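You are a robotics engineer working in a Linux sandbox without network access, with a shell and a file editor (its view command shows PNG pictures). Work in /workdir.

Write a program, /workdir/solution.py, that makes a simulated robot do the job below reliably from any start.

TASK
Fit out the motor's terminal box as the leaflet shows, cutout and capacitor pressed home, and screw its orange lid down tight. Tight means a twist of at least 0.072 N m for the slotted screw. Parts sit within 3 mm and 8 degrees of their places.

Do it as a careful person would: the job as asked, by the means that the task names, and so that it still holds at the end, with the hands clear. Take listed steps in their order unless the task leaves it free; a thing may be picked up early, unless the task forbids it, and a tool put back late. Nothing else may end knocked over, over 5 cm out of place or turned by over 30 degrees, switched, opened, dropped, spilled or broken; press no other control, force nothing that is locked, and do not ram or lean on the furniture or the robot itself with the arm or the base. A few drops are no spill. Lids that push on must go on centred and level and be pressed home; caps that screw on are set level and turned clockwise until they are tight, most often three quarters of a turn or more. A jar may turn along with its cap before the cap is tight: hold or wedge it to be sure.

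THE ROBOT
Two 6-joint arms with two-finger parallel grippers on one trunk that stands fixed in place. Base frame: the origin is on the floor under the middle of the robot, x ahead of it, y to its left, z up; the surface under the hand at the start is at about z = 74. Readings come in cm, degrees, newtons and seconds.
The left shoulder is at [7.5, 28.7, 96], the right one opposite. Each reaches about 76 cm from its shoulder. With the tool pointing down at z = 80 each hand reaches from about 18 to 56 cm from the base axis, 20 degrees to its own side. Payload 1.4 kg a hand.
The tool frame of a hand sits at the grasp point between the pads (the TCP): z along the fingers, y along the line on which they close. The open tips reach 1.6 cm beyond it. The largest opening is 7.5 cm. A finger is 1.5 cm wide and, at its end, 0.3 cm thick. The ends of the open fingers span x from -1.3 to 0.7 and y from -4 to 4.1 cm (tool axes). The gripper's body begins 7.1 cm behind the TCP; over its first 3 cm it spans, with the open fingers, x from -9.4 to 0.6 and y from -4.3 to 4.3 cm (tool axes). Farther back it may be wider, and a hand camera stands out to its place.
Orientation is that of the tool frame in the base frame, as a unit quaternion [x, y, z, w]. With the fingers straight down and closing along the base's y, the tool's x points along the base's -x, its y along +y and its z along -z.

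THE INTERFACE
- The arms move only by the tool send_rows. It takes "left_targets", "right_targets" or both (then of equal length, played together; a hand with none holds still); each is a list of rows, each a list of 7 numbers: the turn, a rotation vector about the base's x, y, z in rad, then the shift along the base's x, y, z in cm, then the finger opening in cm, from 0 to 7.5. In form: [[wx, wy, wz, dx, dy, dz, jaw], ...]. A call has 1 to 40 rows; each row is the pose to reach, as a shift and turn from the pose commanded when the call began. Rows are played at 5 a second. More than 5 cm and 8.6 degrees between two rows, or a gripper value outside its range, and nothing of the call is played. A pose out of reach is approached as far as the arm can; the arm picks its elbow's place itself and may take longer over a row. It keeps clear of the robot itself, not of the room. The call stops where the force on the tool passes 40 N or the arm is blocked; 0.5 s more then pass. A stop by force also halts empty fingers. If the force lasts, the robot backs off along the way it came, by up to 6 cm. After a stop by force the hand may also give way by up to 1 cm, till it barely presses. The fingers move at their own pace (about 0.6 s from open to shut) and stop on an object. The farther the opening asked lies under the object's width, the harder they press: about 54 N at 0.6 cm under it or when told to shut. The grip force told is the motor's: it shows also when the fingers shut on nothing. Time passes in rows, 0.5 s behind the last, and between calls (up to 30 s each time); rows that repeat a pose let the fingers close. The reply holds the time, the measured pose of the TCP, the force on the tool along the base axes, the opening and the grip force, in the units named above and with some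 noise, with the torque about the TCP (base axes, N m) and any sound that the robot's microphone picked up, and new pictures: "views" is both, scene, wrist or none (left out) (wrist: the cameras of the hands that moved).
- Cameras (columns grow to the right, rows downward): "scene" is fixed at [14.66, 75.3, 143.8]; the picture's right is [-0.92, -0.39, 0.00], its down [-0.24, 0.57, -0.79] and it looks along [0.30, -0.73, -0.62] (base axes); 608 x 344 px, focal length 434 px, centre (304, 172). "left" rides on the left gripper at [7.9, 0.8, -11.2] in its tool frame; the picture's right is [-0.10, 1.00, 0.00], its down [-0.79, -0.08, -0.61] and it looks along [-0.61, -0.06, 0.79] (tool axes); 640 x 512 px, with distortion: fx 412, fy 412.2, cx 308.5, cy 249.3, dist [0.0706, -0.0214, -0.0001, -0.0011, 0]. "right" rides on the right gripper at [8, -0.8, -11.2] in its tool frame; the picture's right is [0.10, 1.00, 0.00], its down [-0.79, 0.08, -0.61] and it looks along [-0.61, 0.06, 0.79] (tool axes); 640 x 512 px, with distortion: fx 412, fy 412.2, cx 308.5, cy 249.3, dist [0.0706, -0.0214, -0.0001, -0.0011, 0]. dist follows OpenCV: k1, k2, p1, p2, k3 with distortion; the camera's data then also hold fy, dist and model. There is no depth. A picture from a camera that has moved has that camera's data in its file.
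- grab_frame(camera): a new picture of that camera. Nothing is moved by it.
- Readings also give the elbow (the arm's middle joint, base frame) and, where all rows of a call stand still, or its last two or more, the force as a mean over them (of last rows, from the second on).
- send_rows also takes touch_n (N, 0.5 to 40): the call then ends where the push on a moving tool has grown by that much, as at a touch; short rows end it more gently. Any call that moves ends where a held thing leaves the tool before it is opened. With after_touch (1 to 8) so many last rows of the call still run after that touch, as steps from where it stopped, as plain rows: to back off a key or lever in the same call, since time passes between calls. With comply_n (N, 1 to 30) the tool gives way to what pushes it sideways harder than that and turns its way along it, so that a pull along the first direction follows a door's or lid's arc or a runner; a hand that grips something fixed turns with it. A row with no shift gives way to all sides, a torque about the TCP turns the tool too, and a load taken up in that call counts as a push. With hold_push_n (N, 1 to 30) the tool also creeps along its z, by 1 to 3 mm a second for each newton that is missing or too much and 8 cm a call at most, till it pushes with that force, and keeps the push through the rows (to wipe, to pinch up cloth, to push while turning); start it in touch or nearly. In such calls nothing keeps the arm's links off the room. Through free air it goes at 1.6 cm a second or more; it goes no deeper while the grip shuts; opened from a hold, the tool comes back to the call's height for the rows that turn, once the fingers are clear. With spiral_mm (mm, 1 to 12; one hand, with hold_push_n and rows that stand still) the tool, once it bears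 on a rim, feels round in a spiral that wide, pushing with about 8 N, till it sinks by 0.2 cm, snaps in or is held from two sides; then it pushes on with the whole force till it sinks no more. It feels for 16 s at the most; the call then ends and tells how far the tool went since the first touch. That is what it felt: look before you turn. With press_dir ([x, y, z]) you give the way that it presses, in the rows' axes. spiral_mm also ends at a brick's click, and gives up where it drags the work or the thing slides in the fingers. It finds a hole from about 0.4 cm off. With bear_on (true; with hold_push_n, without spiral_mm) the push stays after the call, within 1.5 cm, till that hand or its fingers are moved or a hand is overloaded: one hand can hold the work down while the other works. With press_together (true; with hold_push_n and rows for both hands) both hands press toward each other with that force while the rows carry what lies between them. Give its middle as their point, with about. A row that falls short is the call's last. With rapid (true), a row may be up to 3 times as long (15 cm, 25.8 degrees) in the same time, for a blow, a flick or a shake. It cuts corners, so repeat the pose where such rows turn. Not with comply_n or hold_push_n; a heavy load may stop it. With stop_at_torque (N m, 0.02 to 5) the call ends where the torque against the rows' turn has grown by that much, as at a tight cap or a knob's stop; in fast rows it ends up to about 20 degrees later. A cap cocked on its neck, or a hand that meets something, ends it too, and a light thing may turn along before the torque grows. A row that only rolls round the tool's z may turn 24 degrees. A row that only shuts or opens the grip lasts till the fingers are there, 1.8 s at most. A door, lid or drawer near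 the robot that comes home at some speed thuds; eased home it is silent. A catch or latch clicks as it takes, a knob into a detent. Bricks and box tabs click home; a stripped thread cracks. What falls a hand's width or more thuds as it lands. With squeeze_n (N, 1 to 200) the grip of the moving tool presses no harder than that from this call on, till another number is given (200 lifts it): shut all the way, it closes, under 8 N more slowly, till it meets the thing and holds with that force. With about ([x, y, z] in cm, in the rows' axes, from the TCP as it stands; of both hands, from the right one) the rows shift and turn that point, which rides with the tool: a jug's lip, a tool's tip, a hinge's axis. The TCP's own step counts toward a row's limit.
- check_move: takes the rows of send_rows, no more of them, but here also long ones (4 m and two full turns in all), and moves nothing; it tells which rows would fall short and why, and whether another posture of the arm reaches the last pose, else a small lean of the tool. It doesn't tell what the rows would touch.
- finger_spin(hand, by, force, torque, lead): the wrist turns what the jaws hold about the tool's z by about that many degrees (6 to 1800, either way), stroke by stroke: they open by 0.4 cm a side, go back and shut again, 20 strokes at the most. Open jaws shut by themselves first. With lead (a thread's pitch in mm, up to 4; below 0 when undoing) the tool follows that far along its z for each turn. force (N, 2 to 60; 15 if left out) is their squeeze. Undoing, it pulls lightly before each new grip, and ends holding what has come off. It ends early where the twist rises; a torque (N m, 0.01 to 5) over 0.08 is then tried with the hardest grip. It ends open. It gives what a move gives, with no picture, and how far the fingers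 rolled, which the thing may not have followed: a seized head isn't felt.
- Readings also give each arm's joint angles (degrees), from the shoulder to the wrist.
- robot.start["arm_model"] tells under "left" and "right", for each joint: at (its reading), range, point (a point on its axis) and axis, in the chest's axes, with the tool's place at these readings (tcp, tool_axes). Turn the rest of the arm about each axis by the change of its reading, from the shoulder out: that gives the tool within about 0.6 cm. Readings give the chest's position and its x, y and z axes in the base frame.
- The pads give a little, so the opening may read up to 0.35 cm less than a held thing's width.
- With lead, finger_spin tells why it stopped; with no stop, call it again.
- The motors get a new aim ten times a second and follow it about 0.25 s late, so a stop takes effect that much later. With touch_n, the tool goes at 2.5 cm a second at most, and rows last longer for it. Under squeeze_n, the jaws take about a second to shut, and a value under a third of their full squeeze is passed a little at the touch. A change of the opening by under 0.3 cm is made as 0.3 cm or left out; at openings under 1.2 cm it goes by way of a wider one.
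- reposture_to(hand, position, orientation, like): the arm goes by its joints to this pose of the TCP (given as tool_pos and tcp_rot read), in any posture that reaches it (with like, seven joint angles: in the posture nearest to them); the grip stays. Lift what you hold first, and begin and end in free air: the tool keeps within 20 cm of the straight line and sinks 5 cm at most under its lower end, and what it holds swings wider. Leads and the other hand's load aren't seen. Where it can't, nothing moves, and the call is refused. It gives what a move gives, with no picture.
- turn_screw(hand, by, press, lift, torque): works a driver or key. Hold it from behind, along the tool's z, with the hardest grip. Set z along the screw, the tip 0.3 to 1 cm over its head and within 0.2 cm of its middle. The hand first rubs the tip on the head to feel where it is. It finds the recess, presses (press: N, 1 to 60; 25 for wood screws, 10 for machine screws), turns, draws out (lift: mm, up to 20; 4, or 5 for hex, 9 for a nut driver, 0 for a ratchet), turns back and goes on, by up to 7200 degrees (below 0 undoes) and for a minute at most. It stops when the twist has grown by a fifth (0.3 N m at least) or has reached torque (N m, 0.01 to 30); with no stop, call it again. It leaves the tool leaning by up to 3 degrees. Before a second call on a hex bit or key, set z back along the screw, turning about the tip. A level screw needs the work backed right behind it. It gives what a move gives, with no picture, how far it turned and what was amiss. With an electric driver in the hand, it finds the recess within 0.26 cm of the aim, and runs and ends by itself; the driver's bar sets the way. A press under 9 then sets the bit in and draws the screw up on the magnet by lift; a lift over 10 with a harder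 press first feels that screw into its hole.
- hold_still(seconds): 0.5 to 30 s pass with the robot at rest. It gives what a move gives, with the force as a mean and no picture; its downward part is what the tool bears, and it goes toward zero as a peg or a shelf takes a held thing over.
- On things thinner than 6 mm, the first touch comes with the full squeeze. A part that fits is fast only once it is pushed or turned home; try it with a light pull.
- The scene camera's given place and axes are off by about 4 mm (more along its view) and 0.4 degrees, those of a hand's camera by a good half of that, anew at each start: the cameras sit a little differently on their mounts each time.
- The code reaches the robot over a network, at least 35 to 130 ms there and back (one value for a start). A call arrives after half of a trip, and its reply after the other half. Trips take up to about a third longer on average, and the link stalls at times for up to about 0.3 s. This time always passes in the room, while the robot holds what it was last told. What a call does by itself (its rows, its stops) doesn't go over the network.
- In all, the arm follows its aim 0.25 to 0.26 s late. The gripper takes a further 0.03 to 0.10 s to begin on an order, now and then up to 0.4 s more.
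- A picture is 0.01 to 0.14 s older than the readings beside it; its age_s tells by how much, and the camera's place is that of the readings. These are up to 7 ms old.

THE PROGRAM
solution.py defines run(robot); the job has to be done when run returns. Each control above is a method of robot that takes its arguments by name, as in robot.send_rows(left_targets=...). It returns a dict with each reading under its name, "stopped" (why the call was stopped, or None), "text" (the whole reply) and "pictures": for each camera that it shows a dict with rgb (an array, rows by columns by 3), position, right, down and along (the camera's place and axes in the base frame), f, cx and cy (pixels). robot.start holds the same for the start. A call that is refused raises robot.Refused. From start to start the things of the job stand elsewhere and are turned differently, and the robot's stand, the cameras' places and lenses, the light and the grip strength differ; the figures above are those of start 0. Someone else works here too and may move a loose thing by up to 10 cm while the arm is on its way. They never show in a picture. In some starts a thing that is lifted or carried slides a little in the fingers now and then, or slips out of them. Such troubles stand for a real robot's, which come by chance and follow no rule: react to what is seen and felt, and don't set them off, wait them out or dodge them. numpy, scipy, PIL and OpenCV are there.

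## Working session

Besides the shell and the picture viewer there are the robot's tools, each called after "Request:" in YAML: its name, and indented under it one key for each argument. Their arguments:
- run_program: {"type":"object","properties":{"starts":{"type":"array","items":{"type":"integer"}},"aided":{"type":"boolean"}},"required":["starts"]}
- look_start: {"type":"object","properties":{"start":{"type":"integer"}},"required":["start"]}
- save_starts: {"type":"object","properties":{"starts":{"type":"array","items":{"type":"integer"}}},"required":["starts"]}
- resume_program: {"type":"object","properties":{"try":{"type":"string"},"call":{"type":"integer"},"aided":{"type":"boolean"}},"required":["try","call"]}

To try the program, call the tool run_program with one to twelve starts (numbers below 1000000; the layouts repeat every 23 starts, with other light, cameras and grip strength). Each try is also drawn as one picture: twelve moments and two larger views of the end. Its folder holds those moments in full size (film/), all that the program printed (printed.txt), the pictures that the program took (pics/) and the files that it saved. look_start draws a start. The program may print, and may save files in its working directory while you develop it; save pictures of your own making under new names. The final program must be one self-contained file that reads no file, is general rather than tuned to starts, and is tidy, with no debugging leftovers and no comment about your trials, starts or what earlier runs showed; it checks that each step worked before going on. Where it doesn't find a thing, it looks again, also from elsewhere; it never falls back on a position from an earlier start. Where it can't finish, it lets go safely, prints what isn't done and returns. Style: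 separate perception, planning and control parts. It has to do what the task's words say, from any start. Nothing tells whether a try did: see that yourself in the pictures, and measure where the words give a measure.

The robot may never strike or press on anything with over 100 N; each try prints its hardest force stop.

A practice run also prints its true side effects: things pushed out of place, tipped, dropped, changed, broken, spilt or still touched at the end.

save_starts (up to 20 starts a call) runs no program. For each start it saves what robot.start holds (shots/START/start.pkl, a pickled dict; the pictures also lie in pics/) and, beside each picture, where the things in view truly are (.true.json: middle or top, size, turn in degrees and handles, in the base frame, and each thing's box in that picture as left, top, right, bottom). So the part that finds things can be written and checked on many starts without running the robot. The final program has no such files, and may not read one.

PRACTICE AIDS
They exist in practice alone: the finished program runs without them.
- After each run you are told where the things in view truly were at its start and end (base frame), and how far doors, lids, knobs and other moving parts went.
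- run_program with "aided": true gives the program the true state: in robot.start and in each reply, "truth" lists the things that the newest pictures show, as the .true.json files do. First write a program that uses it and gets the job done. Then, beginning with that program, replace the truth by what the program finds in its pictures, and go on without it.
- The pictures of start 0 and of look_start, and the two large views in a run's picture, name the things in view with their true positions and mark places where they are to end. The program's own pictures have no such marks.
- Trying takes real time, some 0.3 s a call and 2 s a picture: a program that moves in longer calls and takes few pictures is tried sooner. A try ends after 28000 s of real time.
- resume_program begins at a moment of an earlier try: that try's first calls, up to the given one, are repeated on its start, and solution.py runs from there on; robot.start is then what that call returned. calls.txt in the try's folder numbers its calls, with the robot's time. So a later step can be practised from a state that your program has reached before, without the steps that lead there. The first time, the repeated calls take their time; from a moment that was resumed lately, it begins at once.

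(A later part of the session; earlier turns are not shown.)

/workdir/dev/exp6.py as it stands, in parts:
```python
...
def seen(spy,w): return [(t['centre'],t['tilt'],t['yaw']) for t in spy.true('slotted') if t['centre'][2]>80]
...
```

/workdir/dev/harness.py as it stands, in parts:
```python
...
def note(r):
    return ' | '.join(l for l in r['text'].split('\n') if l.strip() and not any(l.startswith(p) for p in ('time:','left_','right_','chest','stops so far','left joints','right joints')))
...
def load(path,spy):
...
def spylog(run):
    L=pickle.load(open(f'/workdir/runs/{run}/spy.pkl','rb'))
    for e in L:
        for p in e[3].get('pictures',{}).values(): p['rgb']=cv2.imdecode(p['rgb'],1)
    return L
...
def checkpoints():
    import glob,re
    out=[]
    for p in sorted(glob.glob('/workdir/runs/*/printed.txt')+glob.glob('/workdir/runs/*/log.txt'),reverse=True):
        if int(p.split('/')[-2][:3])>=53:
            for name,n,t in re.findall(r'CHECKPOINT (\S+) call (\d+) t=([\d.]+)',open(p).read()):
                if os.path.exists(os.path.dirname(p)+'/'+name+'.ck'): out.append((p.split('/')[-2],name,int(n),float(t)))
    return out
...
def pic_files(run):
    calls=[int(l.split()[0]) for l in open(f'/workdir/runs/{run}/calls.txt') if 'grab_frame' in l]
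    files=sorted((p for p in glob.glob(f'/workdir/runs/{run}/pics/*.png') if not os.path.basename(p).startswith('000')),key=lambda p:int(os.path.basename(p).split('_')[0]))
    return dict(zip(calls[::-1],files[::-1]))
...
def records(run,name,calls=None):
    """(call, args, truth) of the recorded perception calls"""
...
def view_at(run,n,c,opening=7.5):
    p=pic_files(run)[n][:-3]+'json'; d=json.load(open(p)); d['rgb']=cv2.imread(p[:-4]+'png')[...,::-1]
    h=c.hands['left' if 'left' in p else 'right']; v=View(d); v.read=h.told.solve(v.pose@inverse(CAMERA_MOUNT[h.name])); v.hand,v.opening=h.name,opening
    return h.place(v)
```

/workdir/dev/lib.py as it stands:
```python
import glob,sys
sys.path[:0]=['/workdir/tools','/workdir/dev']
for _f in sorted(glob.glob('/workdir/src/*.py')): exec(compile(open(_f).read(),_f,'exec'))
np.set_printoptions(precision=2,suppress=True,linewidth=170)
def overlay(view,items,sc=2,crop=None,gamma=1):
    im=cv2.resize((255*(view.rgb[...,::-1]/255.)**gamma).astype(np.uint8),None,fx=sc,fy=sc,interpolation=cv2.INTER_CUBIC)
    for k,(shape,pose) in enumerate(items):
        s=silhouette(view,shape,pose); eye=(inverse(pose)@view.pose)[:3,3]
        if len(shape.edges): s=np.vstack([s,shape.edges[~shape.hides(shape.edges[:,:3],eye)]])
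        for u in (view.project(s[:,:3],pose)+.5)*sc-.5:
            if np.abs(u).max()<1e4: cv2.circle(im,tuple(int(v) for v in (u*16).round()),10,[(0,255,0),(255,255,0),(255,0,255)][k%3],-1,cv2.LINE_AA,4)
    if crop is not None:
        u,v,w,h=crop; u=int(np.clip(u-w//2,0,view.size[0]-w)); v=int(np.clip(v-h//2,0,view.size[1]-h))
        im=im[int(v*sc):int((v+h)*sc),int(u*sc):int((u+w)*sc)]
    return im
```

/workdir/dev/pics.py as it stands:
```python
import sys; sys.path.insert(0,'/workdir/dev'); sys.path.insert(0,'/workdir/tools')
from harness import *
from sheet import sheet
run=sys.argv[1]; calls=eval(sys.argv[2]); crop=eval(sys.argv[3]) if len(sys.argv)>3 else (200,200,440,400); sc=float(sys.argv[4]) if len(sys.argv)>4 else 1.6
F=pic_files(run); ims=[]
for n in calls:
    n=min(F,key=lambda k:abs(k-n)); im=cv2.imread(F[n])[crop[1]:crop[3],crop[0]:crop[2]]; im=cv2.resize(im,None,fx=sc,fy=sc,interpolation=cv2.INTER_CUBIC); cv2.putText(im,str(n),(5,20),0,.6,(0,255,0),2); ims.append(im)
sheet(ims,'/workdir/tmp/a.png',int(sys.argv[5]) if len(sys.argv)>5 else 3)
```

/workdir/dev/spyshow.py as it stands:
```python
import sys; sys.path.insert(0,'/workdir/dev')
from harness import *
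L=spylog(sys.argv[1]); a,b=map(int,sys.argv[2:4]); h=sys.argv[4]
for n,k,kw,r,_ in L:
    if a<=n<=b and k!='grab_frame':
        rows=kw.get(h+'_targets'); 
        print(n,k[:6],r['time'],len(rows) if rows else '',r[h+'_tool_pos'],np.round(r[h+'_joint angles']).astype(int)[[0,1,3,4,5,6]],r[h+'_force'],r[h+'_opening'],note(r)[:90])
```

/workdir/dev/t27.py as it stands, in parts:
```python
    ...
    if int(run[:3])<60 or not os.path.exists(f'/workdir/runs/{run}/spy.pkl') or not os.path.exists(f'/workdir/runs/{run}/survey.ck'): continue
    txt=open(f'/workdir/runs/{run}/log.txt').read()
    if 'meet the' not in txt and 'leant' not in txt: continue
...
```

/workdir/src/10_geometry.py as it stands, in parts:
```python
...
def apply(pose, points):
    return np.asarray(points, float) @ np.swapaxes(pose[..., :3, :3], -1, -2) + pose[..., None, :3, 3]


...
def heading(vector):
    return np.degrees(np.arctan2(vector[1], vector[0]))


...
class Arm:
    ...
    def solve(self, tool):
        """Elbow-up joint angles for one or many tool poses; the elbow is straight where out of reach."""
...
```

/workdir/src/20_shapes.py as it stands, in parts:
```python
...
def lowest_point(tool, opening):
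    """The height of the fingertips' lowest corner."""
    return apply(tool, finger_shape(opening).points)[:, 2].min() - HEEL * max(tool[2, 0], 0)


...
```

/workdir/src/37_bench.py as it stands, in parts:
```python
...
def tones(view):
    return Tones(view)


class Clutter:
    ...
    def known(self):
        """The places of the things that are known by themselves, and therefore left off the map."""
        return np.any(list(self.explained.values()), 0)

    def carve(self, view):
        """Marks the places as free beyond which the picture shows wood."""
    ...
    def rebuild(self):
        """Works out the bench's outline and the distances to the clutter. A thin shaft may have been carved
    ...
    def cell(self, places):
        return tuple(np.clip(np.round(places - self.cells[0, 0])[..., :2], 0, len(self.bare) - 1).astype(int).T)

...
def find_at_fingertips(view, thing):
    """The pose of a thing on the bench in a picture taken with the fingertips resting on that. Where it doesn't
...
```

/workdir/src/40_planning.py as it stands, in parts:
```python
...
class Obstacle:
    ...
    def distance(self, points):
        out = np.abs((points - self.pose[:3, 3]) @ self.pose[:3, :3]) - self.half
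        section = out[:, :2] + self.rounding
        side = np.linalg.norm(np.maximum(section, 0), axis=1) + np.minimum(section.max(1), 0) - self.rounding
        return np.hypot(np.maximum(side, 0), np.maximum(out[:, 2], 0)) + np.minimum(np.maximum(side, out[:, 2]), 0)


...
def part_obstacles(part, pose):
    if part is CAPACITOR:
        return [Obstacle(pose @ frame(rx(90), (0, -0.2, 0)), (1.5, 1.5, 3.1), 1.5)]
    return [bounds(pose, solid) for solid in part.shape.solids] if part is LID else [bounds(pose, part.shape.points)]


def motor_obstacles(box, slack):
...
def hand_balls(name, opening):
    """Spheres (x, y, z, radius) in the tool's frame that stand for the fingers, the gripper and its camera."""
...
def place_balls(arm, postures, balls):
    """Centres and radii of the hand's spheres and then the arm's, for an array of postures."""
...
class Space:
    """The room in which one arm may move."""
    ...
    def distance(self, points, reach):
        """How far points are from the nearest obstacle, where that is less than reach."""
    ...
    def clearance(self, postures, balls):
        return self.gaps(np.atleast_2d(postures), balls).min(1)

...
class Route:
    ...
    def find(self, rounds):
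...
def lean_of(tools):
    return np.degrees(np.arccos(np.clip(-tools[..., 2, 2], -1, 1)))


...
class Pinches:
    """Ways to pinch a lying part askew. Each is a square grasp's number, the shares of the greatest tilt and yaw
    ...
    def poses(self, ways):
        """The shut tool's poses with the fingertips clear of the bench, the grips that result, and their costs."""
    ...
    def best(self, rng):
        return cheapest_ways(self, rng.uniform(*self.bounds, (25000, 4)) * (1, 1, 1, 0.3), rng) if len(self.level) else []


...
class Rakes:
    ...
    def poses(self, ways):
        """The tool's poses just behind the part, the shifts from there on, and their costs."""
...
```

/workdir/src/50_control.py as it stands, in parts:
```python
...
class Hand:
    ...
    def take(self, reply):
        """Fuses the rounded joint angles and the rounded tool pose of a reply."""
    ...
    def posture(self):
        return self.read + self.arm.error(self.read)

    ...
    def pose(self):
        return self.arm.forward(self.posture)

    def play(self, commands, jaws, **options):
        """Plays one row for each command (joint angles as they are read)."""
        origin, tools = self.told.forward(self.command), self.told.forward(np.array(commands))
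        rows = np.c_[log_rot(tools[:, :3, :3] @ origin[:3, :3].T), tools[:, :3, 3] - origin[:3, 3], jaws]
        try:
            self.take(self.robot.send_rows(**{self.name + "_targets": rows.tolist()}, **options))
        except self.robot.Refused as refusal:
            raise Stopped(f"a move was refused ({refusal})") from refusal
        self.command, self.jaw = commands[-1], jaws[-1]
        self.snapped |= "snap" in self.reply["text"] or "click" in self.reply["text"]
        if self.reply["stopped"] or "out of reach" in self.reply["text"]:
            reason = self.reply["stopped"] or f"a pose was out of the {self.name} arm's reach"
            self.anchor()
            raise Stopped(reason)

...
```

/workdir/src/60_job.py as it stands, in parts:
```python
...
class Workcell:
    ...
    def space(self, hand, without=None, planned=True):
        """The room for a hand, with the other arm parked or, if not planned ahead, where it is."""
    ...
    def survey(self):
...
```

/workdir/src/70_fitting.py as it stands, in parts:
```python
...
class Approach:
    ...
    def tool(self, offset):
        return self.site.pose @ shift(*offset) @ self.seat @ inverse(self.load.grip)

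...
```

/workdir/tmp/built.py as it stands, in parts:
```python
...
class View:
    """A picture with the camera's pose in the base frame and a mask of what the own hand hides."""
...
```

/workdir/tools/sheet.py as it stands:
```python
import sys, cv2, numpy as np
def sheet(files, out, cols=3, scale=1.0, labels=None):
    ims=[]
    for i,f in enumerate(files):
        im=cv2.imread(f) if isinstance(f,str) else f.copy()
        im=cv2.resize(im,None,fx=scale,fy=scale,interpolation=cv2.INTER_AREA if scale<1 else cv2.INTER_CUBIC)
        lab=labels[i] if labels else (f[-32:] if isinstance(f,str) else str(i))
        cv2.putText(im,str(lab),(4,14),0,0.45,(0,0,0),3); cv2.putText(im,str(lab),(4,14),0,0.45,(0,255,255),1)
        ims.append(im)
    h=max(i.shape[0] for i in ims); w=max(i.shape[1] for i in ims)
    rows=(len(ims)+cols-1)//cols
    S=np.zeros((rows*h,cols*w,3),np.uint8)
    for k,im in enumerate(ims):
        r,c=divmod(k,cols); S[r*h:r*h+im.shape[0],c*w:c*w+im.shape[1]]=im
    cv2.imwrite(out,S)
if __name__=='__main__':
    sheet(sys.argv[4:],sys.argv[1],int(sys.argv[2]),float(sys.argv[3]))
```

```bash
cd /workdir/dev && cat > t28.py <<'EOF'
from harness import *
import re
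for run in ['064_start34','066_start46','075_start126']:
    c=load(f'/workdir/runs/{run}/survey.ck',None)
    obs=motor_obstacles(c.box,0)+part_obstacles(LID,c.box)*(run!='064_start34')
    L=spylog(run)
    for n,k,kw,q,_ in L:
        t=note(q) if 'text' in q else ''
        if 'leant' in t or (run=='075_start126' and n in (598,597,596,551,552)) and k=='send_rows':
            name='left' if 'left_targets' in kw else 'right'; h=c.hands[name]; h.take(q)
            balls=hand_balls(name,h.opening); cen,rad=place_balls(h.arm,h.posture[None],balls)
            gaps=np.array([(o.distance(cen[0])-rad)[len(balls):-1] for o in obs])
            cl=(c.clutter.distance(cen[0])-rad)[len(balls):-1]
            i=gaps.min(0).argmin()
            print(run,n,np.round(np.degrees(h.read)),'motor',np.round(gaps.min(0),1)[:8],'obst',gaps[:,i].argmin(),np.round(cen[0,len(balls)+i]),'clutter %.1f'%cl.min(),t[:50])
EOF
python t28.py | cut -c1-260; grep -n "def chain" -A28 ../src/10_geometry.py
```

```text
064_start34 257 [ 13.  24. 137.  42.  -1.  -5.] motor [ 0.3  2.4  7.2 12.2 16.9 21.2 25.6 30.6] obst 6 [ 34. -24.  90.] clutter 14.2 the right forearm leant on something, up to 11 N |
064_start34 269 [ 12.  24. 137.  43.  -0.  -5.] motor [ 0.3  2.4  7.3 12.3 17.  21.3 25.7 30.7] obst 6 [ 34. -24.  90.] clutter 14.3 the right forearm leant on something, up to 11 N |
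064_start34 303 [ 12.  23. 137.  42.  -1.  -5.] motor [ 0.3  2.4  7.8 12.8 17.5 21.8 26.2 31.2] obst 6 [ 34. -25.  91.] clutter 14.7 the right forearm leant on something, up to 28 N |
064_start34 317 [ 13.  24. 136.  42.   0.  -5.] motor [ 0.2  2.3  7.3 12.3 17.  21.3 25.6 30.6] obst 6 [ 35. -24.  90.] clutter 14.7 the right forearm leant on something, up to 13 N |
066_start46 574 [ -9.  48. 112.  39. -39.  59.] motor [-0.1  2.4  4.7  9.1 13.6 17.8 22.2 27.1] obst 1 [44. 23. 84.] clutter 11.3 the left forearm leant on something, up to 15 N
066_start46 576 [-10.  44. 113.  40. -39.  60.] motor [ 0.3  3.   5.4 10.2 14.8 19.1 23.5 28.5] obst 1 [44. 23. 86.] clutter 11.8 the left forearm leant on something, up to 21 N
066_start46 578 [ -9.  45. 114.  38. -39.  61.] motor [ 0.5  3.1  5.5 10.1 14.7 19.  23.3 28.3] obst 1 [44. 23. 85.] clutter 11.6 the left forearm leant on something, up to 22 N
075_start126 551 [ 12.  31. 140.  40. -21.  36.] motor [ 1.2  3.   4.5  9.2 13.6 17.9 22.2 27.1] obst 6 [ 32. -25.  86.] clutter 9.8 
075_start126 553 [  9.  37. 138.  37. -20.  34.] motor [ 0.1  1.9  1.8  6.7 11.  15.2 19.5 24.4] obst 0 [ 33. -26.  84.] clutter 7.6 the right forearm leant on something, up to 21 N
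075_start126 555 [  9.  37. 138.  38. -21.  35.] motor [ 0.1  1.9  1.8  6.7 11.  15.2 19.5 24.4] obst 0 [ 33. -26.  84.] clutter 7.6 the right forearm leant on something, up to 12 N
075_start126 557 [ 10.  36. 137.  40. -21.  36.] motor [ 0.3  1.8  2.1  6.8 11.2 15.4 19.8 24.7] obst 6 [ 33. -26.  84.] clutter 8.2 the right forearm leant on something, up to 12 N
075_start126 559 [ 10.  37. 137.  38. -21.  35.] motor [ 0.1  1.8  1.8  6.5 10.8 15.  19.3 24.2] obst 0 [ 33. -26.  84.] clutter 7.9 the right forearm leant on something, up to 8 N
075_start126 560 [ 10.  37. 137.  38. -21.  36.] motor [ 0.1  1.8  1.8  6.5 10.8 15.  19.4 24.3] obst 0 [ 33. -26.  84.] clutter 7.9 the right forearm leant on something, up to 8 N
075_start126 561 [ 10.  37. 137.  38. -21.  36.] motor [ 0.1  1.8  1.8  6.5 10.8 15.  19.3 24.2] obst 0 [ 33. -26.  84.] clutter 7.9 the right forearm leant on something, up to 6 N
075_start126 596 [-38.  29. 133.  39.  -2.   1.] motor [11.2 11.8 15.1 18.1 20.8 23.4 26.5 30.4] obst 3 [ 31. -50.  89.] clutter 10.5 
075_start126 597 [-20.  26. 138.  35. -12. -13.] motor [ 3.9  5.6  9.1 12.9 16.9 20.8 24.9 29.6] obst 2 [ 34. -41.  89.] clutter 11.1 
075_start126 598 [-16.  26. 140.  33.  -7. -17.] motor [ 2.2  4.3  7.5 11.7 15.9 20.  24.2 29. ] obst 2 [ 33. -38.  88.] clutter 9.9 stopped in row 4 (right hand): the force on the to
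133:    def chain(self, q):
134-        """The tool's pose, the joints' axes and a point on each, for one or many postures."""
135-        q = np.asarray(q, float)
136-        base = axis_turn(2, q[..., 0])
137-        shoulder = self.base + base[..., :, 0] * SHOULDER_OUT
138-        elbow = shoulder + (base @ axis_turn(1, q[..., 1]))[..., :, 2] * UPPER_ARM
139-        pitch_joint = elbow + base @ axis_turn(1, q[..., 1] + q[..., 2]) @ FOREARM
140-        pitched = base @ axis_turn(1, q[..., 1] + q[..., 2] + q[..., 3] - np.pi)
141-        wrist = pitch_joint - pitched[..., :, 2] * WRIST_LINK
142-        yawed = pitched @ axis_turn(0, q[..., 4])
143-        rot = yawed @ axis_turn(2, q[..., 5]) @ DOWN
144-        side = base[..., :, 1]
145-        axes = np.stack([base[..., :, 2], side, side, side, pitched[..., :, 0], yawed[..., :, 2]], -2)
146-        points = np.stack([self.base + 0 * wrist, shoulder, elbow, pitch_joint, wrist, wrist], -2)
147-        return frame(rot, wrist + rot @ WRIST_TO_TCP), axes, points
148-
149-    def forward(self, q):
150-        return self.chain(q)[0]
151-
152-    def jacobian(self, q):
153-        """Rows: the tool's turn (rad), then the TCP's shift (cm), for each joint."""
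154-        tool, axes, points = self.chain(q)
155-        return np.vstack([axes.T, np.cross(axes, tool[:3, 3] - points).T])
156-
157-    def give(self, q, point, newtons):
158-        """How far the joints give when a point of the tool pushes down with this force."""
159-        _, axes, points = self.chain(q)
160-        return -newtons * np.cross(axes, point - points)[..., 2] / 100 / JOINT_STIFFNESS
161-
```

```bash
cd /workdir/dev && cat > t29.py <<'EOF'
from harness import *
run='075_start126'; c=load(f'/workdir/runs/{run}/s8.ck',None)
print([(t.part.name,np.round(t.pose[:3,3],1),round(heading(t.pose[:3,2]))) for t in c.loose])
th=[t for t in c.loose if t.part is SCREW][0]; th.pose[:2,3]=(17.3,-36.6)
h=c.hands['right']; sp=c.space(h,th)
motor=Space(h.arm,[]); motor.obstacles=[o for o in sp.obstacles if o not in STAND]; deck=Space(h.arm,[],floor=0); motor.floor=0
for grow in (0.3,0.8,1.3):
    DECK.half=np.array([12.15,42,3.9])+grow; DECK.extent=DECK.half
    for width in (0.88,1.8):
      for spare in (1.0,1.6):
        k=Pinches(th,sp,width,spare)
        for cost,way,_ in k.best(np.random.default_rng(0))[:1]:
            (T,),(g,),_=k.poses(way[None]); q=h.arm.solve(T); b=hand_balls('right',k.opening)
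            print(grow,width,spare,'cost %.1f'%cost,np.round(way[1:]*(58,50,1),1),'lean %.0f'%lean_of(T),np.round(np.degrees(q)),'depth %.2f'%apply(g,SCREW.holds[0][2][:1])[0,2],'deck %.1f'%(deck.clearance(q,b)[0]+grow),'rest %.1f'%motor.clearance(q,b)[0],flush=True)
EOF
python t29.py
```

```text
[('screw', array([ 17.6, -36.8,  74.5]), 41)]
0.3 0.88 1.0 cost 5.5 [-21.5   5.2  -0.3] lean 23 [-13.  26. 142.  35.   2.  62.] depth 1.30 deck 1.0 rest 0.3
0.3 0.88 1.6 cost 8.2 [-7.7 15.3 -0.4] lean 35 [ 12.  37. 140.  33. -18.  41.] depth 1.44 deck 0.9 rest 0.2
0.8 0.88 1.0 cost 12.6 [-19.2  26.7  -0.9] lean 39 [ 14.  40. 137.  38. -17.  54.] depth 1.58 deck 1.7 rest 0.5
```

```bash
cd /workdir/dev && cat > t30.py <<'EOF'
from harness import *
import re
for run in sorted(os.listdir('/workdir/runs')):
    if int(run[:3])<53 or not os.path.exists(f'/workdir/runs/{run}/spy.pkl'): continue
    txt=open(f'/workdir/runs/{run}/'+('log.txt' if os.path.exists(f'/workdir/runs/{run}/log.txt') else 'printed.txt')).read()
    if 'out of reach' not in txt: continue
    L=spylog(run); seen=set()
    for i,(n,k,kw,q,_) in enumerate(L):
        t=note(q) if 'text' in q else ''
        if 'out of reach' in t:
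            rows=kw.get('left_targets',kw.get('right_targets')); key=re.sub(r'[\d.]+','',t)
            if key in seen and run!='075_start126': continue
            seen.add(key); print(run,n,len(rows),'dt %.1f'%(q['time']-L[i-1][3].get('time',0)),q['stopped'],t[t.find('can:'):][:200])
EOF
python t30.py | cut -c1-230
```

```text
060_start10 373 15 dt 688.6 None can: row 3 (row 3: joint 6 at its end (1 is at the shoulder); short by 0.3 cm and 4.0 degrees)
063_start26 660 2 dt 1.1 None can: row 2 (row 2: joint 4 at its end (1 is at the shoulder); short by 0.5 cm and 0.0 degrees)
064_start34 239 4 dt 444.6 None can: row 3 (row 3: the arm would meet the robot's body; short by 0.4 cm and 0.0 degrees)
066_start48 433 13 dt 826.9 None can: row 8 (row 8: the arm would meet the robot's body; short by 0.6 cm and 3.0 degrees)
067_start48 350 16 dt 734.2 None can: row 8 (row 8: the arm would meet the robot's body; short by 0.4 cm and 0.0 degrees)
074_start103 453 17 dt 1005.6 None can: row 11 (row 11: the arm would meet the robot's body; short by 0.9 cm and 0.0 degrees)
075_start126 543 4 dt 0.7 None can: row 1 (row 1: the arm would meet the robot's body; short by 0.6 cm and 0.0 degrees)
075_start126 627 16 dt 1299.3 None can: row 2 (row 2: the arm would meet the robot's body; short by 0.4 cm and 1.0 degrees)
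075_start126 628 4 dt 0.8 None can: row 1 (row 1: the arm would meet the robot's body; short by 0.7 cm and 0.0 degrees)
075_start126 642 16 dt 1344.6 None can: row 2 (row 2: the arm would meet the robot's body; short by 0.4 cm and 2.0 degrees)
075_start126 643 4 dt 0.9 None can: row 1 (row 1: the arm would meet the robot's body; short by 0.7 cm and 0.0 degrees)
075_start126 656 16 dt 1385.3 None can: row 2 (row 2: the arm would meet the robot's body; short by 0.5 cm and 2.0 degrees)
075_start126 657 4 dt 0.8 None can: row 1 (row 1: the arm would meet the robot's body; short by 0.6 cm and 0.0 degrees)
075_start126 670 16 dt 1425.2 None can: row 2 (row 2: the arm would meet the robot's body; short by 0.5 cm and 2.0 degrees)
075_start126 671 4 dt 0.9 None can: row 1 (row 1: the arm would meet the robot's body; short by 0.7 cm and 0.0 degrees)
075_start126 691 16 dt 1488.1 None can: row 2 (row 2: the arm would meet the robot's body; short by 0.6 cm and 2.0 degrees)
075_start126 692 4 dt 0.8 None can: row 1 (row 1: the arm would meet the robot's body; short by 0.7 cm and 0.0 degrees)
075_start126 725 16 dt 2.7 None can: row 10 (row 10: the arm would meet the robot's body; short by 0.8 cm and 0.0 degrees)
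075_start126 738 14 dt 1.7 None can: row 6 (row 6: the arm would meet the robot's body; short by 0.5 cm and 2.0 degrees)
```

```bash
cd /workdir/dev && python spyshow.py 075_start126 524 544 right; python spyshow.py 075_start126 619 628 right; cat > t31.py <<'EOF'
from harness import *
run='075_start126'
for n,(v,t),truth in records(run,'find_at_fingertips'):
    if n>520:
        r=find_at_fingertips(v,t); print(n,'in',np.round(t.pose[:3,3],2),'seen',np.round(r[:3,3],2),'tip',np.round(apply(v.tool,[TIP_Z*Z])[0],2),'low %.2f'%lowest_point(v.tool,v.opening),'y',np.round(v.tool[:3,1],2),'z',np.round(v.tool[:3,2],2))
EOF
python t31.py; python ../tools/sheet.py ../tmp/a.png 5 0.62 ../runs/075_start126/{531,533,535,537,539,554,556,558,624,626}_tips.jpg 2>&1 | tail -1; ls ../runs/075_start126/*_tips.jpg | tail -22 | xargs -n1 basename | tr '\n' ' '
```

```text
524 send_r 1008.8 1 [22.0, -36.62, 86.75] [-19  23 116  70  98  17] [-1.0, 0.7, -0.1] 2.45 
525 send_r 1013.4 20 [19.62, -37.12, 82.56] [-10  12 137  52  93 -62] [-0.1, -0.6, 1.6] 2.45 
526 send_r 1015.1 6 [18.18, -36.87, 78.82] [-10  17 143  41  93 -62] [-0.9, -0.2, 0.7] 2.45 
528 send_r 1019.2 16 [18.03, -36.52, 76.28] [ -9  24 143  35  93 -60] [2.2, 0.9, 15.1] 2.4 
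530 send_r 1023.2 16 [17.81, -36.67, 76.38] [-10  24 143  36  92 -60] [-0.7, 1.1, 6.2] 2.41 
532 send_r 1027.3 16 [18.88, -36.98, 77.24] [-11  23 141  39  92 -60] [3.0, 2.6, 17.1] 2.4 
534 send_r 1031.3 16 [18.36, -37.26, 77.34] [-12  22 142  38  92 -60] [1.7, 1.2, 7.8] 2.43 
536 send_r 1035.5 16 [18.31, -37.29, 77.37] [-11  21 142  38  93 -62] [1.6, 0.7, 6.8] 2.43 
538 send_r 1037.0 1 [18.43, -37.33, 77.22] [-11  22 142  38  93 -62] [1.4, 1.0, 11.3] 1.7 
539 send_r 1038.0 1 [18.44, -37.37, 76.62] [-11  23 143  36  93 -62] [0.6, 0.5, 1.6] 0.0 
540 send_r 1038.9 1 [17.93, -37.12, 76.63] [-11  23 143  36  93 -62] [-0.3, 0.7, 1.6] 1.89 
541 send_r 1040.1 3 [17.79, -37.03, 78.94] [-11  17 143  42  93 -62] [0.4, -0.8, -1.4] 1.9 
542 send_r 1041.1 2 [17.77, -37.07, 78.94] [-11  17 143  42  93 -62] [1.4, 0.0, -0.6] 1.9 
543 send_r 1041.8 4 [17.77, -37.07, 78.94] [-11  17 143  42  93 -62] [-0.7, -0.4, 0.4] 1.9 right hand out of reach, approached as far as the arm can: row 1 (row 1: the arm would mee
544 send_r 1044.1 6 [19.72, -37.46, 83.68] [-11  11 135  56  93 -62] [-0.1, 0.3, 0.6] 1.9 
619 send_r 1282.9 1 [23.69, -37.36, 83.18] [-24  32 112  72 102  66] [0.3, -0.3, -0.6] 2.52 
620 send_r 1287.5 20 [19.84, -38.69, 83.05] [-20  19 128  58  91 -49] [0.7, -0.2, 0.6] 2.52 
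621 send_r 1289.6 8 [17.93, -37.84, 78.59] [-19  24 136  45  91 -49] [0.3, 0.5, 0.2] 2.52 
623 send_r 1293.7 16 [17.99, -37.48, 77.29] [-18  28 136  43  91 -48] [4.8, 0.9, 19.9] 2.47 
625 send_r 1297.9 17 [18.07, -37.92, 77.42] [-18  27 136  42  92 -51] [0.7, 0.0, 6.6] 2.48 
627 send_r 1299.3 16 [17.77, -38.02, 78.92] [-18  23 137  46  92 -52] [1.4, -0.2, -0.9] 2.52 right hand out of reach, approached as far as the arm can: row 2 (row 2: the arm would mee
628 send_r 1300.1 4 [17.77, -38.01, 78.92] [-18  23 137  46  92 -52] [1.0, -0.1, -0.4] 2.52 right hand out of reach, approached as far as the arm can: row 1 (row 1: the arm would mee
529 in [ 17.49 -36.27  74.2 ] seen [ 17.67 -36.62  74.64] tip [ 17.83 -36.55  74.85] low 74.20 y [-0.74  0.59  0.33] z [-0.37  0.06 -0.93]
531 in [ 17.67 -36.62  74.64] seen [ 17.63 -36.6   74.75] tip [ 17.62 -36.66  74.98] low 74.31 y [-0.71  0.61  0.34] z [-0.37  0.08 -0.92]
533 in [ 17.63 -36.6   74.75] seen [ 17.72 -37.28  75.61] tip [ 18.69 -37.01  75.81] low 75.17 y [-0.72  0.62  0.33] z [-0.36  0.07 -0.93]
535 in [ 17.72 -37.28  75.61] seen [ 17.59 -37.2   75.72] tip [ 18.19 -37.28  75.92] low 75.29 y [-0.71  0.63  0.32] z [-0.35  0.08 -0.93]
537 in [ 17.59 -37.2   75.72] seen [ 17.59 -37.24  75.73] tip [ 18.14 -37.3   75.93] low 75.29 y [-0.74  0.59  0.32] z [-0.36  0.07 -0.93]
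554 in [ 17.49 -36.58  74.48] seen [ 17.63 -36.6   74.79] tip [ 17.22 -36.93  75.08] low 74.36 y [-0.74  0.67  0.11] z [-0.46 -0.37 -0.81]
556 in [ 17.63 -36.6   74.79] seen [ 17.66 -36.59  74.96] tip [ 17.43 -37.22  75.27] low 74.52 y [-0.76  0.64  0.12] z [-0.45 -0.38 -0.8 ]
558 in [ 17.66 -36.59  74.96] seen [ 17.67 -36.72  75.54] tip [ 17.77 -37.19  75.86] low 75.11 y [-0.76  0.63  0.12] z [-0.46 -0.4  -0.8 ]
624 in [ 17.72 -37.05  74.35] seen [ 17.66 -37.69  75.57] tip [ 17.81 -37.39  75.92] low 75.14 y [-0.45  0.82  0.36] z [-0.41  0.17 -0.9 ]
626 in [ 17.66 -37.69  75.57] seen [ 17.61 -37.79  75.74] tip [ 17.9  -37.84  76.06] low 75.31 y [-0.5   0.79  0.35] z [-0.4   0.15 -0.91]
641 in [ 17.68 -37.05  74.44] seen [ 17.5  -37.79  75.6 ] tip [ 17.89 -37.38  75.85] low 75.17 y [-0.5   0.79  0.35] z [-0.35  0.18 -0.92]
653 in [ 17.66 -37.05  74.47] seen [ 17.65 -37.42  74.91] tip [ 16.83 -37.13  75.33] low 74.48 y [-0.47  0.79  0.4 ] z [-0.44  0.18 -0.88]
655 in [ 17.65 -37.42  74.91] seen [ 17.59 -37.83  75.68] tip [ 18.25 -37.96  76.05] low 75.25 y [-0.42  0.82  0.38] z [-0.41  0.2  -0.89]
667 in [ 17.65 -36.93  74.35] seen [ 17.58 -37.64  75.58] tip [ 17.71 -37.28  75.85] low 75.15 y [-0.52  0.78  0.35] z [-0.36  0.17 -0.92]
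669 in [ 17.58 -37.64  75.58] seen [ 17.5  -37.8   75.72] tip [ 17.98 -37.8   75.94] low 75.29 y [-0.54  0.77  0.34] z [-0.33  0.17 -0.93]
688 in [ 17.6  -37.03  74.52] seen [ 17.48 -37.37  74.91] tip [ 16.88 -36.91  75.36] low 74.48 y [-0.43  0.8   0.42] z [-0.45  0.22 -0.87]
690 in [ 17.48 -37.37  74.91] seen [ 17.36 -37.41  75.67] tip [ 18.2  -37.75  76.08] low 75.24 y [-0.42  0.81  0.4 ] z [-0.42  0.22 -0.88]

438_tips.jpg 440_tips.jpg 463_tips.jpg 486_tips.jpg 488_tips.jpg 529_tips.jpg 531_tips.jpg 533_tips.jpg 535_tips.jpg 537_tips.jpg 554_tips.jpg 556_tips.jpg 558_tips.jpg 624_tips.jpg 626_tips.jpg 641_tips.jpg 653_tips.jpg 655_tips.jpg 667_tips.jpg 669_tips.jpg 688_tips.jpg 690_tips.jpg 
```

```bash
cd /workdir/dev && python pics.py 075_start126 "[523,527,529,533,554,624]" "(0,0,640,512)" 0.8 3
```

```text
(no output)
```

View /workdir/tmp/a.png

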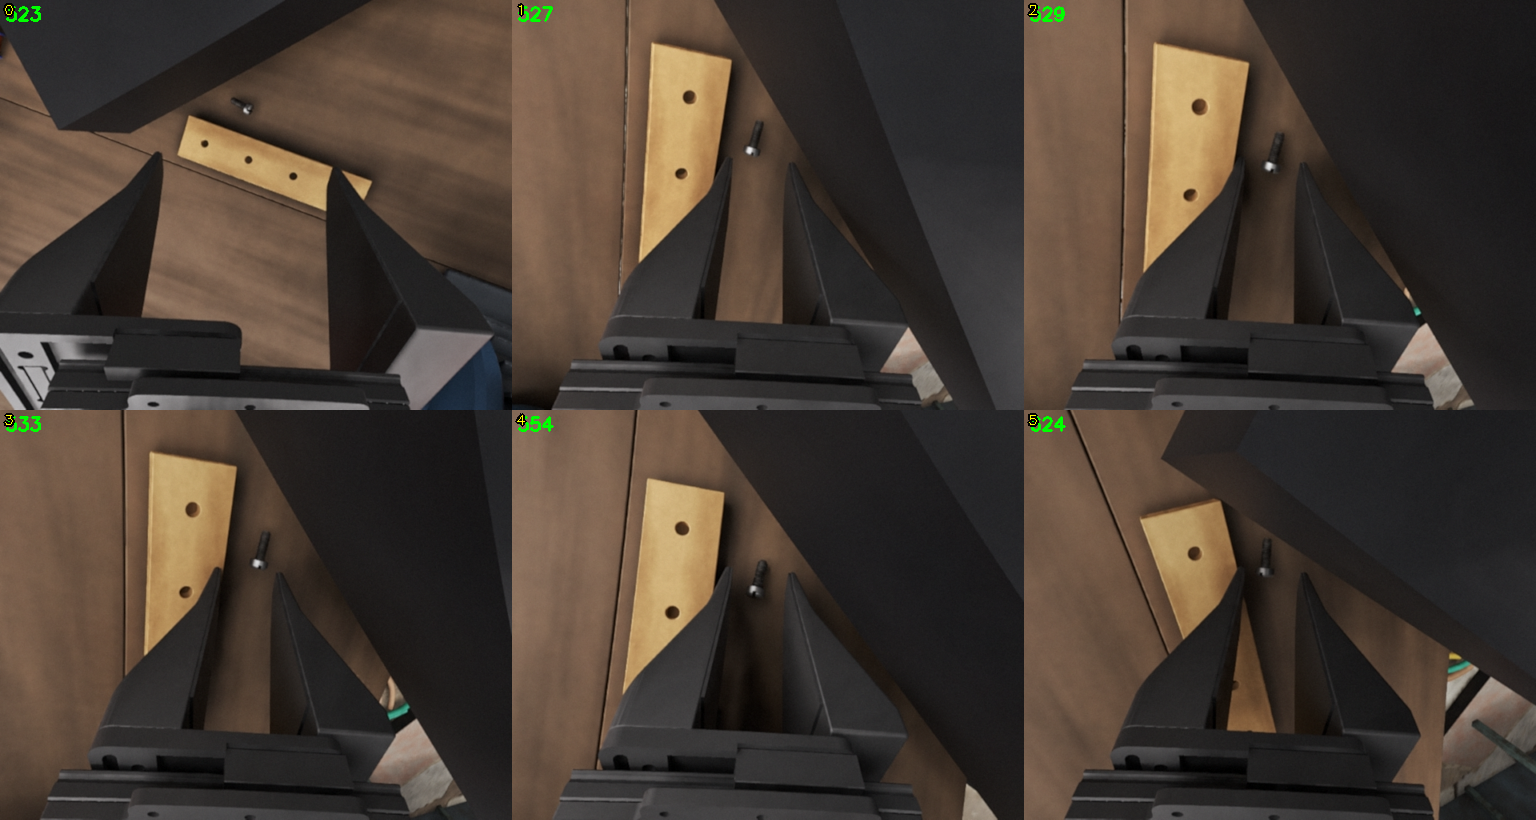

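```bash
cd /workdir/dev && cat > t32.py <<'EOF'
from harness import *
run='075_start126'; c=load(f'/workdir/runs/{run}/s8.ck',None); cl=c.clutter
for n in (521,523): 
    if n in pic_files(run): v=view_at(run,n,c); cl.carve(v)
cl.rebuild()
i0,j0=cl.cell(np.array([12.,-44,74])); 
low=np.where(cl.free.any(0),cl.free.argmax(0),TALLEST); h=(cl.field==0).sum(2)
print('y from',cl.cells[i0,j0])
for i in range(i0,i0+18):
    print('%5.1f '%cl.cells[i,0,0],''.join('.' if cl.bare[i,j] else str(min(low[i,j],9)) for j in range(j0,j0+24)),' ',''.join('k' if cl.known[i,j] else '.' for j in range(j0,j0+24)),' ',''.join(str(min(h[i,j],9)) if h[i,j] else '.' for j in range(j0,j0+24)))
t=tones(v); cv2.imwrite('/workdir/tmp/a.png',np.hstack([v.rgb[...,::-1],np.dstack([t.wood*255]*3).astype(np.uint8)]))
EOF
python t32.py
```

```text
y from [ 11.93 -43.8   74.  ]
 11.9  999999999999999999999999   .kkkkkkkkkkkkkkkkkkkkkkk   9.......................
 12.9  999999999999999999999999   .kkkkkkkkkkkkkkkkkkkkkkk   9.......................
 13.9  99999................999   .kkkkkkkkkkkkkkkkkkkkkkk   9.......................
 14.9  999999................99   .kkkkkkkkkkkkkkkkkkkkkkk   9.......................
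 15.9  ..12..1................9   .kkkkkkkkkkkkkkkkkkkkkkk   ........................
 16.9  .1234..3................   ..kkkkkkkkkkkkkkkkkkkkkk   ........................
 17.9  123446.4................   ....kkkkkk...kkkkkkk....   .222....................
 18.9  1234567.................   .....kkkkk...kkkkkkk....   .2223...................
 19.9  ..235643................   .......k.......kkk......   ..22342.................
 20.9  ...234543...............   ........................   ...222322...............
 21.9  ....234543..............   ........................   ....222322..............
 22.9  .....234543.............   ........................   .....222322.............
 23.9  ......235543............   ........................   ......223322............
 24.9  .......234543...........   ........................   .......222322...........
 25.9  ........356543..........   ...................kkk..   ........234322..........
 26.9  .........45432..........   .................kkkkkkk   .........23222..........
 27.9  ..........132...........   kk...............kkkkkkk   ...........22...........
 28.9  ........................   kkk..............kkkkkkk   ........................
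```

View /workdir/tmp/a.png

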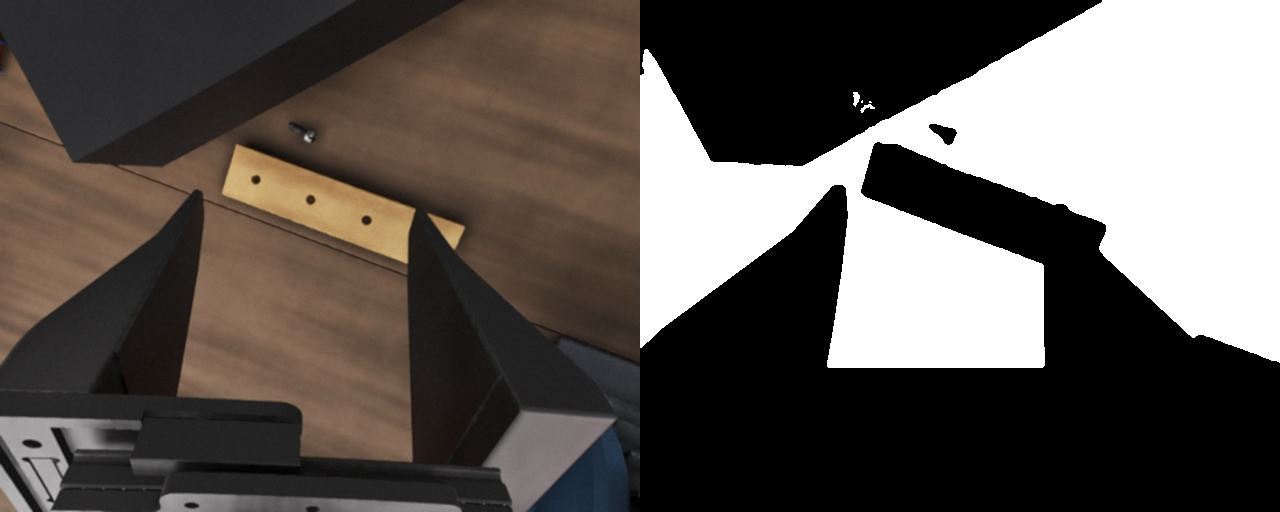

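```bash
cd /workdir/dev && cat > t33.py <<'EOF'
from harness import *
import harness
def light(run,d):
    v=View.__new__(View); v.__dict__.update(d); return v
harness.rebuild_view=light
allv=[]
for run in sorted(os.listdir('/workdir/runs')):
    if run[:3] not in('074','075','070','069') or not os.path.exists(f'/workdir/runs/{run}/records.pkl'): continue
    try: L=[(n,lowest_point(v.tool,v.opening)-TABLE_Z) for n,(v,t),truth in records(run,'find_at_fingertips')]
    except Exception as e: print(run,'err',e); continue
    allv+=[l for n,l in L if run!='075_start126']
    hi=[(n,round(float(l),2)) for n,l in L if l>0.5]
    if hi: print(run,hi)
print(len(allv),np.round(np.percentile(allv,[0,2,10,50,90,95,98,100]),2))
EOF
python t33.py | cut -c1-400
```

```text
070_start71 [(374, 0.64), (376, 0.69), (378, 0.68), (556, 0.65), (558, 0.7)]
070_start75 [(256, 0.6)]
070_start80 [(423, 0.56)]
074_start111 [(808, 1.17), (810, 1.0), (812, 0.89), (814, 0.87), (839, 0.83), (841, 1.02), (843, 1.04), (845, 0.94), (847, 0.88), (849, 0.81), (851, 0.65)]
074_start99 [(332, 0.62), (334, 0.64), (393, 0.55), (395, 0.59), (397, 0.56)]
075_start126 [(533, 1.17), (535, 1.29), (537, 1.29), (556, 0.52), (558, 1.11), (624, 1.14), (626, 1.31), (641, 1.17), (655, 1.25), (667, 1.15), (669, 1.29), (690, 1.24)]
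400 [-0.19 -0.13 -0.06  0.14  0.41  0.56  0.83  1.17]
```

```bash
cd /workdir/dev && python spyshow.py 075_start135 372 382 right; python spyshow.py 075_start135 397 407 right; ls ../runs/075_start135/*_tips.jpg | xargs -n1 basename | tr '\n' ' '; python ../tools/sheet.py ../tmp/a.png 4 0.8 $(ls ../runs/075_start135/*_tips.jpg | tail -7); sed -n '/^def cover_score/,/^def /p' ../src/30_vision.py ../src/35_finding.py
```

```text
372 send_r 713.9 4 [35.31, 25.72, 79.16] [63 66 54 19 93  1] [-0.4, -1.0, -0.6] 2.13 
374 send_r 717.9 16 [34.62, 25.48, 76.56] [64 67 57 15 97  6] [-1.7, -3.1, 1.5] 2.13 
376 send_r 722.1 16 [34.21, 25.2, 76.58] [64 66 59 14 98  7] [-1.1, -2.9, 1.1] 2.13 
378 send_r 723.5 1 [34.35, 25.41, 76.81] [64 66 60 13 98  6] [0.9, 0.5, 0.9] 0.0 
379 send_r 724.4 1 [34.29, 25.33, 76.61] [64 66 60 13 98  7] [-0.2, -0.5, -0.6] 2.1 
380 send_r 725.6 3 [34.27, 25.22, 78.83] [64 63 59 16 98  7] [2.5, 5.6, 0.0] 2.1 
381 send_r 726.6 2 [34.25, 25.22, 78.77] [64 63 59 16 98  7] [0.2, 0.9, 0.1] 2.1 
382 send_r 727.9 4 [34.13, 25.08, 81.27] [65 61 58 20 98  7] [2.3, 5.2, -1.6] 2.1 
397 send_r 773.5 16 [51.71, -15.06, 76.08] [ 23  42 108  -7 110  24] [-2.2, -0.7, 4.1] 2.1 
399 send_r 777.7 16 [50.87, -15.02, 76.11] [ 23  41 110  -7 110  24] [-1.8, -0.4, 2.4] 2.1 
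401 send_r 781.8 16 [50.69, -14.95, 76.09] [ 24  41 110  -6 112  26] [-0.2, -0.5, 2.9] 2.1 
403 send_r 783.0 1 [50.76, -14.88, 76.14] [ 24  41 110  -7 111  26] [-1.1, -1.6, 0.7] 0.0 
404 send_r 784.0 1 [50.86, -14.75, 76.13] [ 24  41 110  -7 111  26] [-1.1, 0.1, 0.1] 2.1 
405 send_r 785.1 3 [50.64, -14.85, 78.28] [ 24  37 110  -3 111  26] [0.3, 0.4, -0.7] 2.1 
406 send_r 786.1 2 [50.64, -14.85, 78.27] [ 24  37 110  -3 111  26] [0.3, 0.1, -1.3] 2.1 
407 send_r 787.5 4 [50.39, -14.95, 80.86] [ 24  33 109   2 111  26] [0.3, 0.2, -0.3] 2.1 
349_tips.jpg 375_tips.jpg 377_tips.jpg 398_tips.jpg 400_tips.jpg 402_tips.jpg 425_tips.jpg 427_tips.jpg def cover_score(view, shape, pose, region, reach):
    """How well the shape, moved by up to reach pixels, fills a region and no more; and the moved pose."""
    flat = view.project(shape.points, pose)
    ring = int(np.clip(np.sqrt(np.ptp(flat, axis=0).prod()) / 8, 2, 8))
    corner = np.floor(flat.min(0)).astype(int) - ring - 1
    size = np.ceil(flat.max(0)).astype(int) + ring + 2 - corner
    if size.max() > 600:
        return -1.0, pose
    mask = np.zeros(size[::-1], np.uint8)
    for solid in shape.solids:
        fill_hull(mask, view.project(solid, pose) - corner)
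    template = 2 * mask.astype(np.float32) - grown(mask, ring)
    offset = np.float32([[1, 0, reach - corner[0]], [0, 1, reach - corner[1]]])
    window = cv2.warpAffine(region, offset, tuple(int(s) for s in size + 2 * reach), flags=cv2.INTER_NEAREST)
    _, score, _, at = cv2.minMaxLoc(cv2.matchTemplate(window, template, cv2.TM_CCORR))
    here = view.project(pose[None, :3, 3])
    before, after = view.on_level(np.vstack([here, here + np.array(at) - reach]), pose[2, 3])
    return score / np.abs(template).sum(), frame(pose[:3, :3], pose[:3, 3] + after - before)
```

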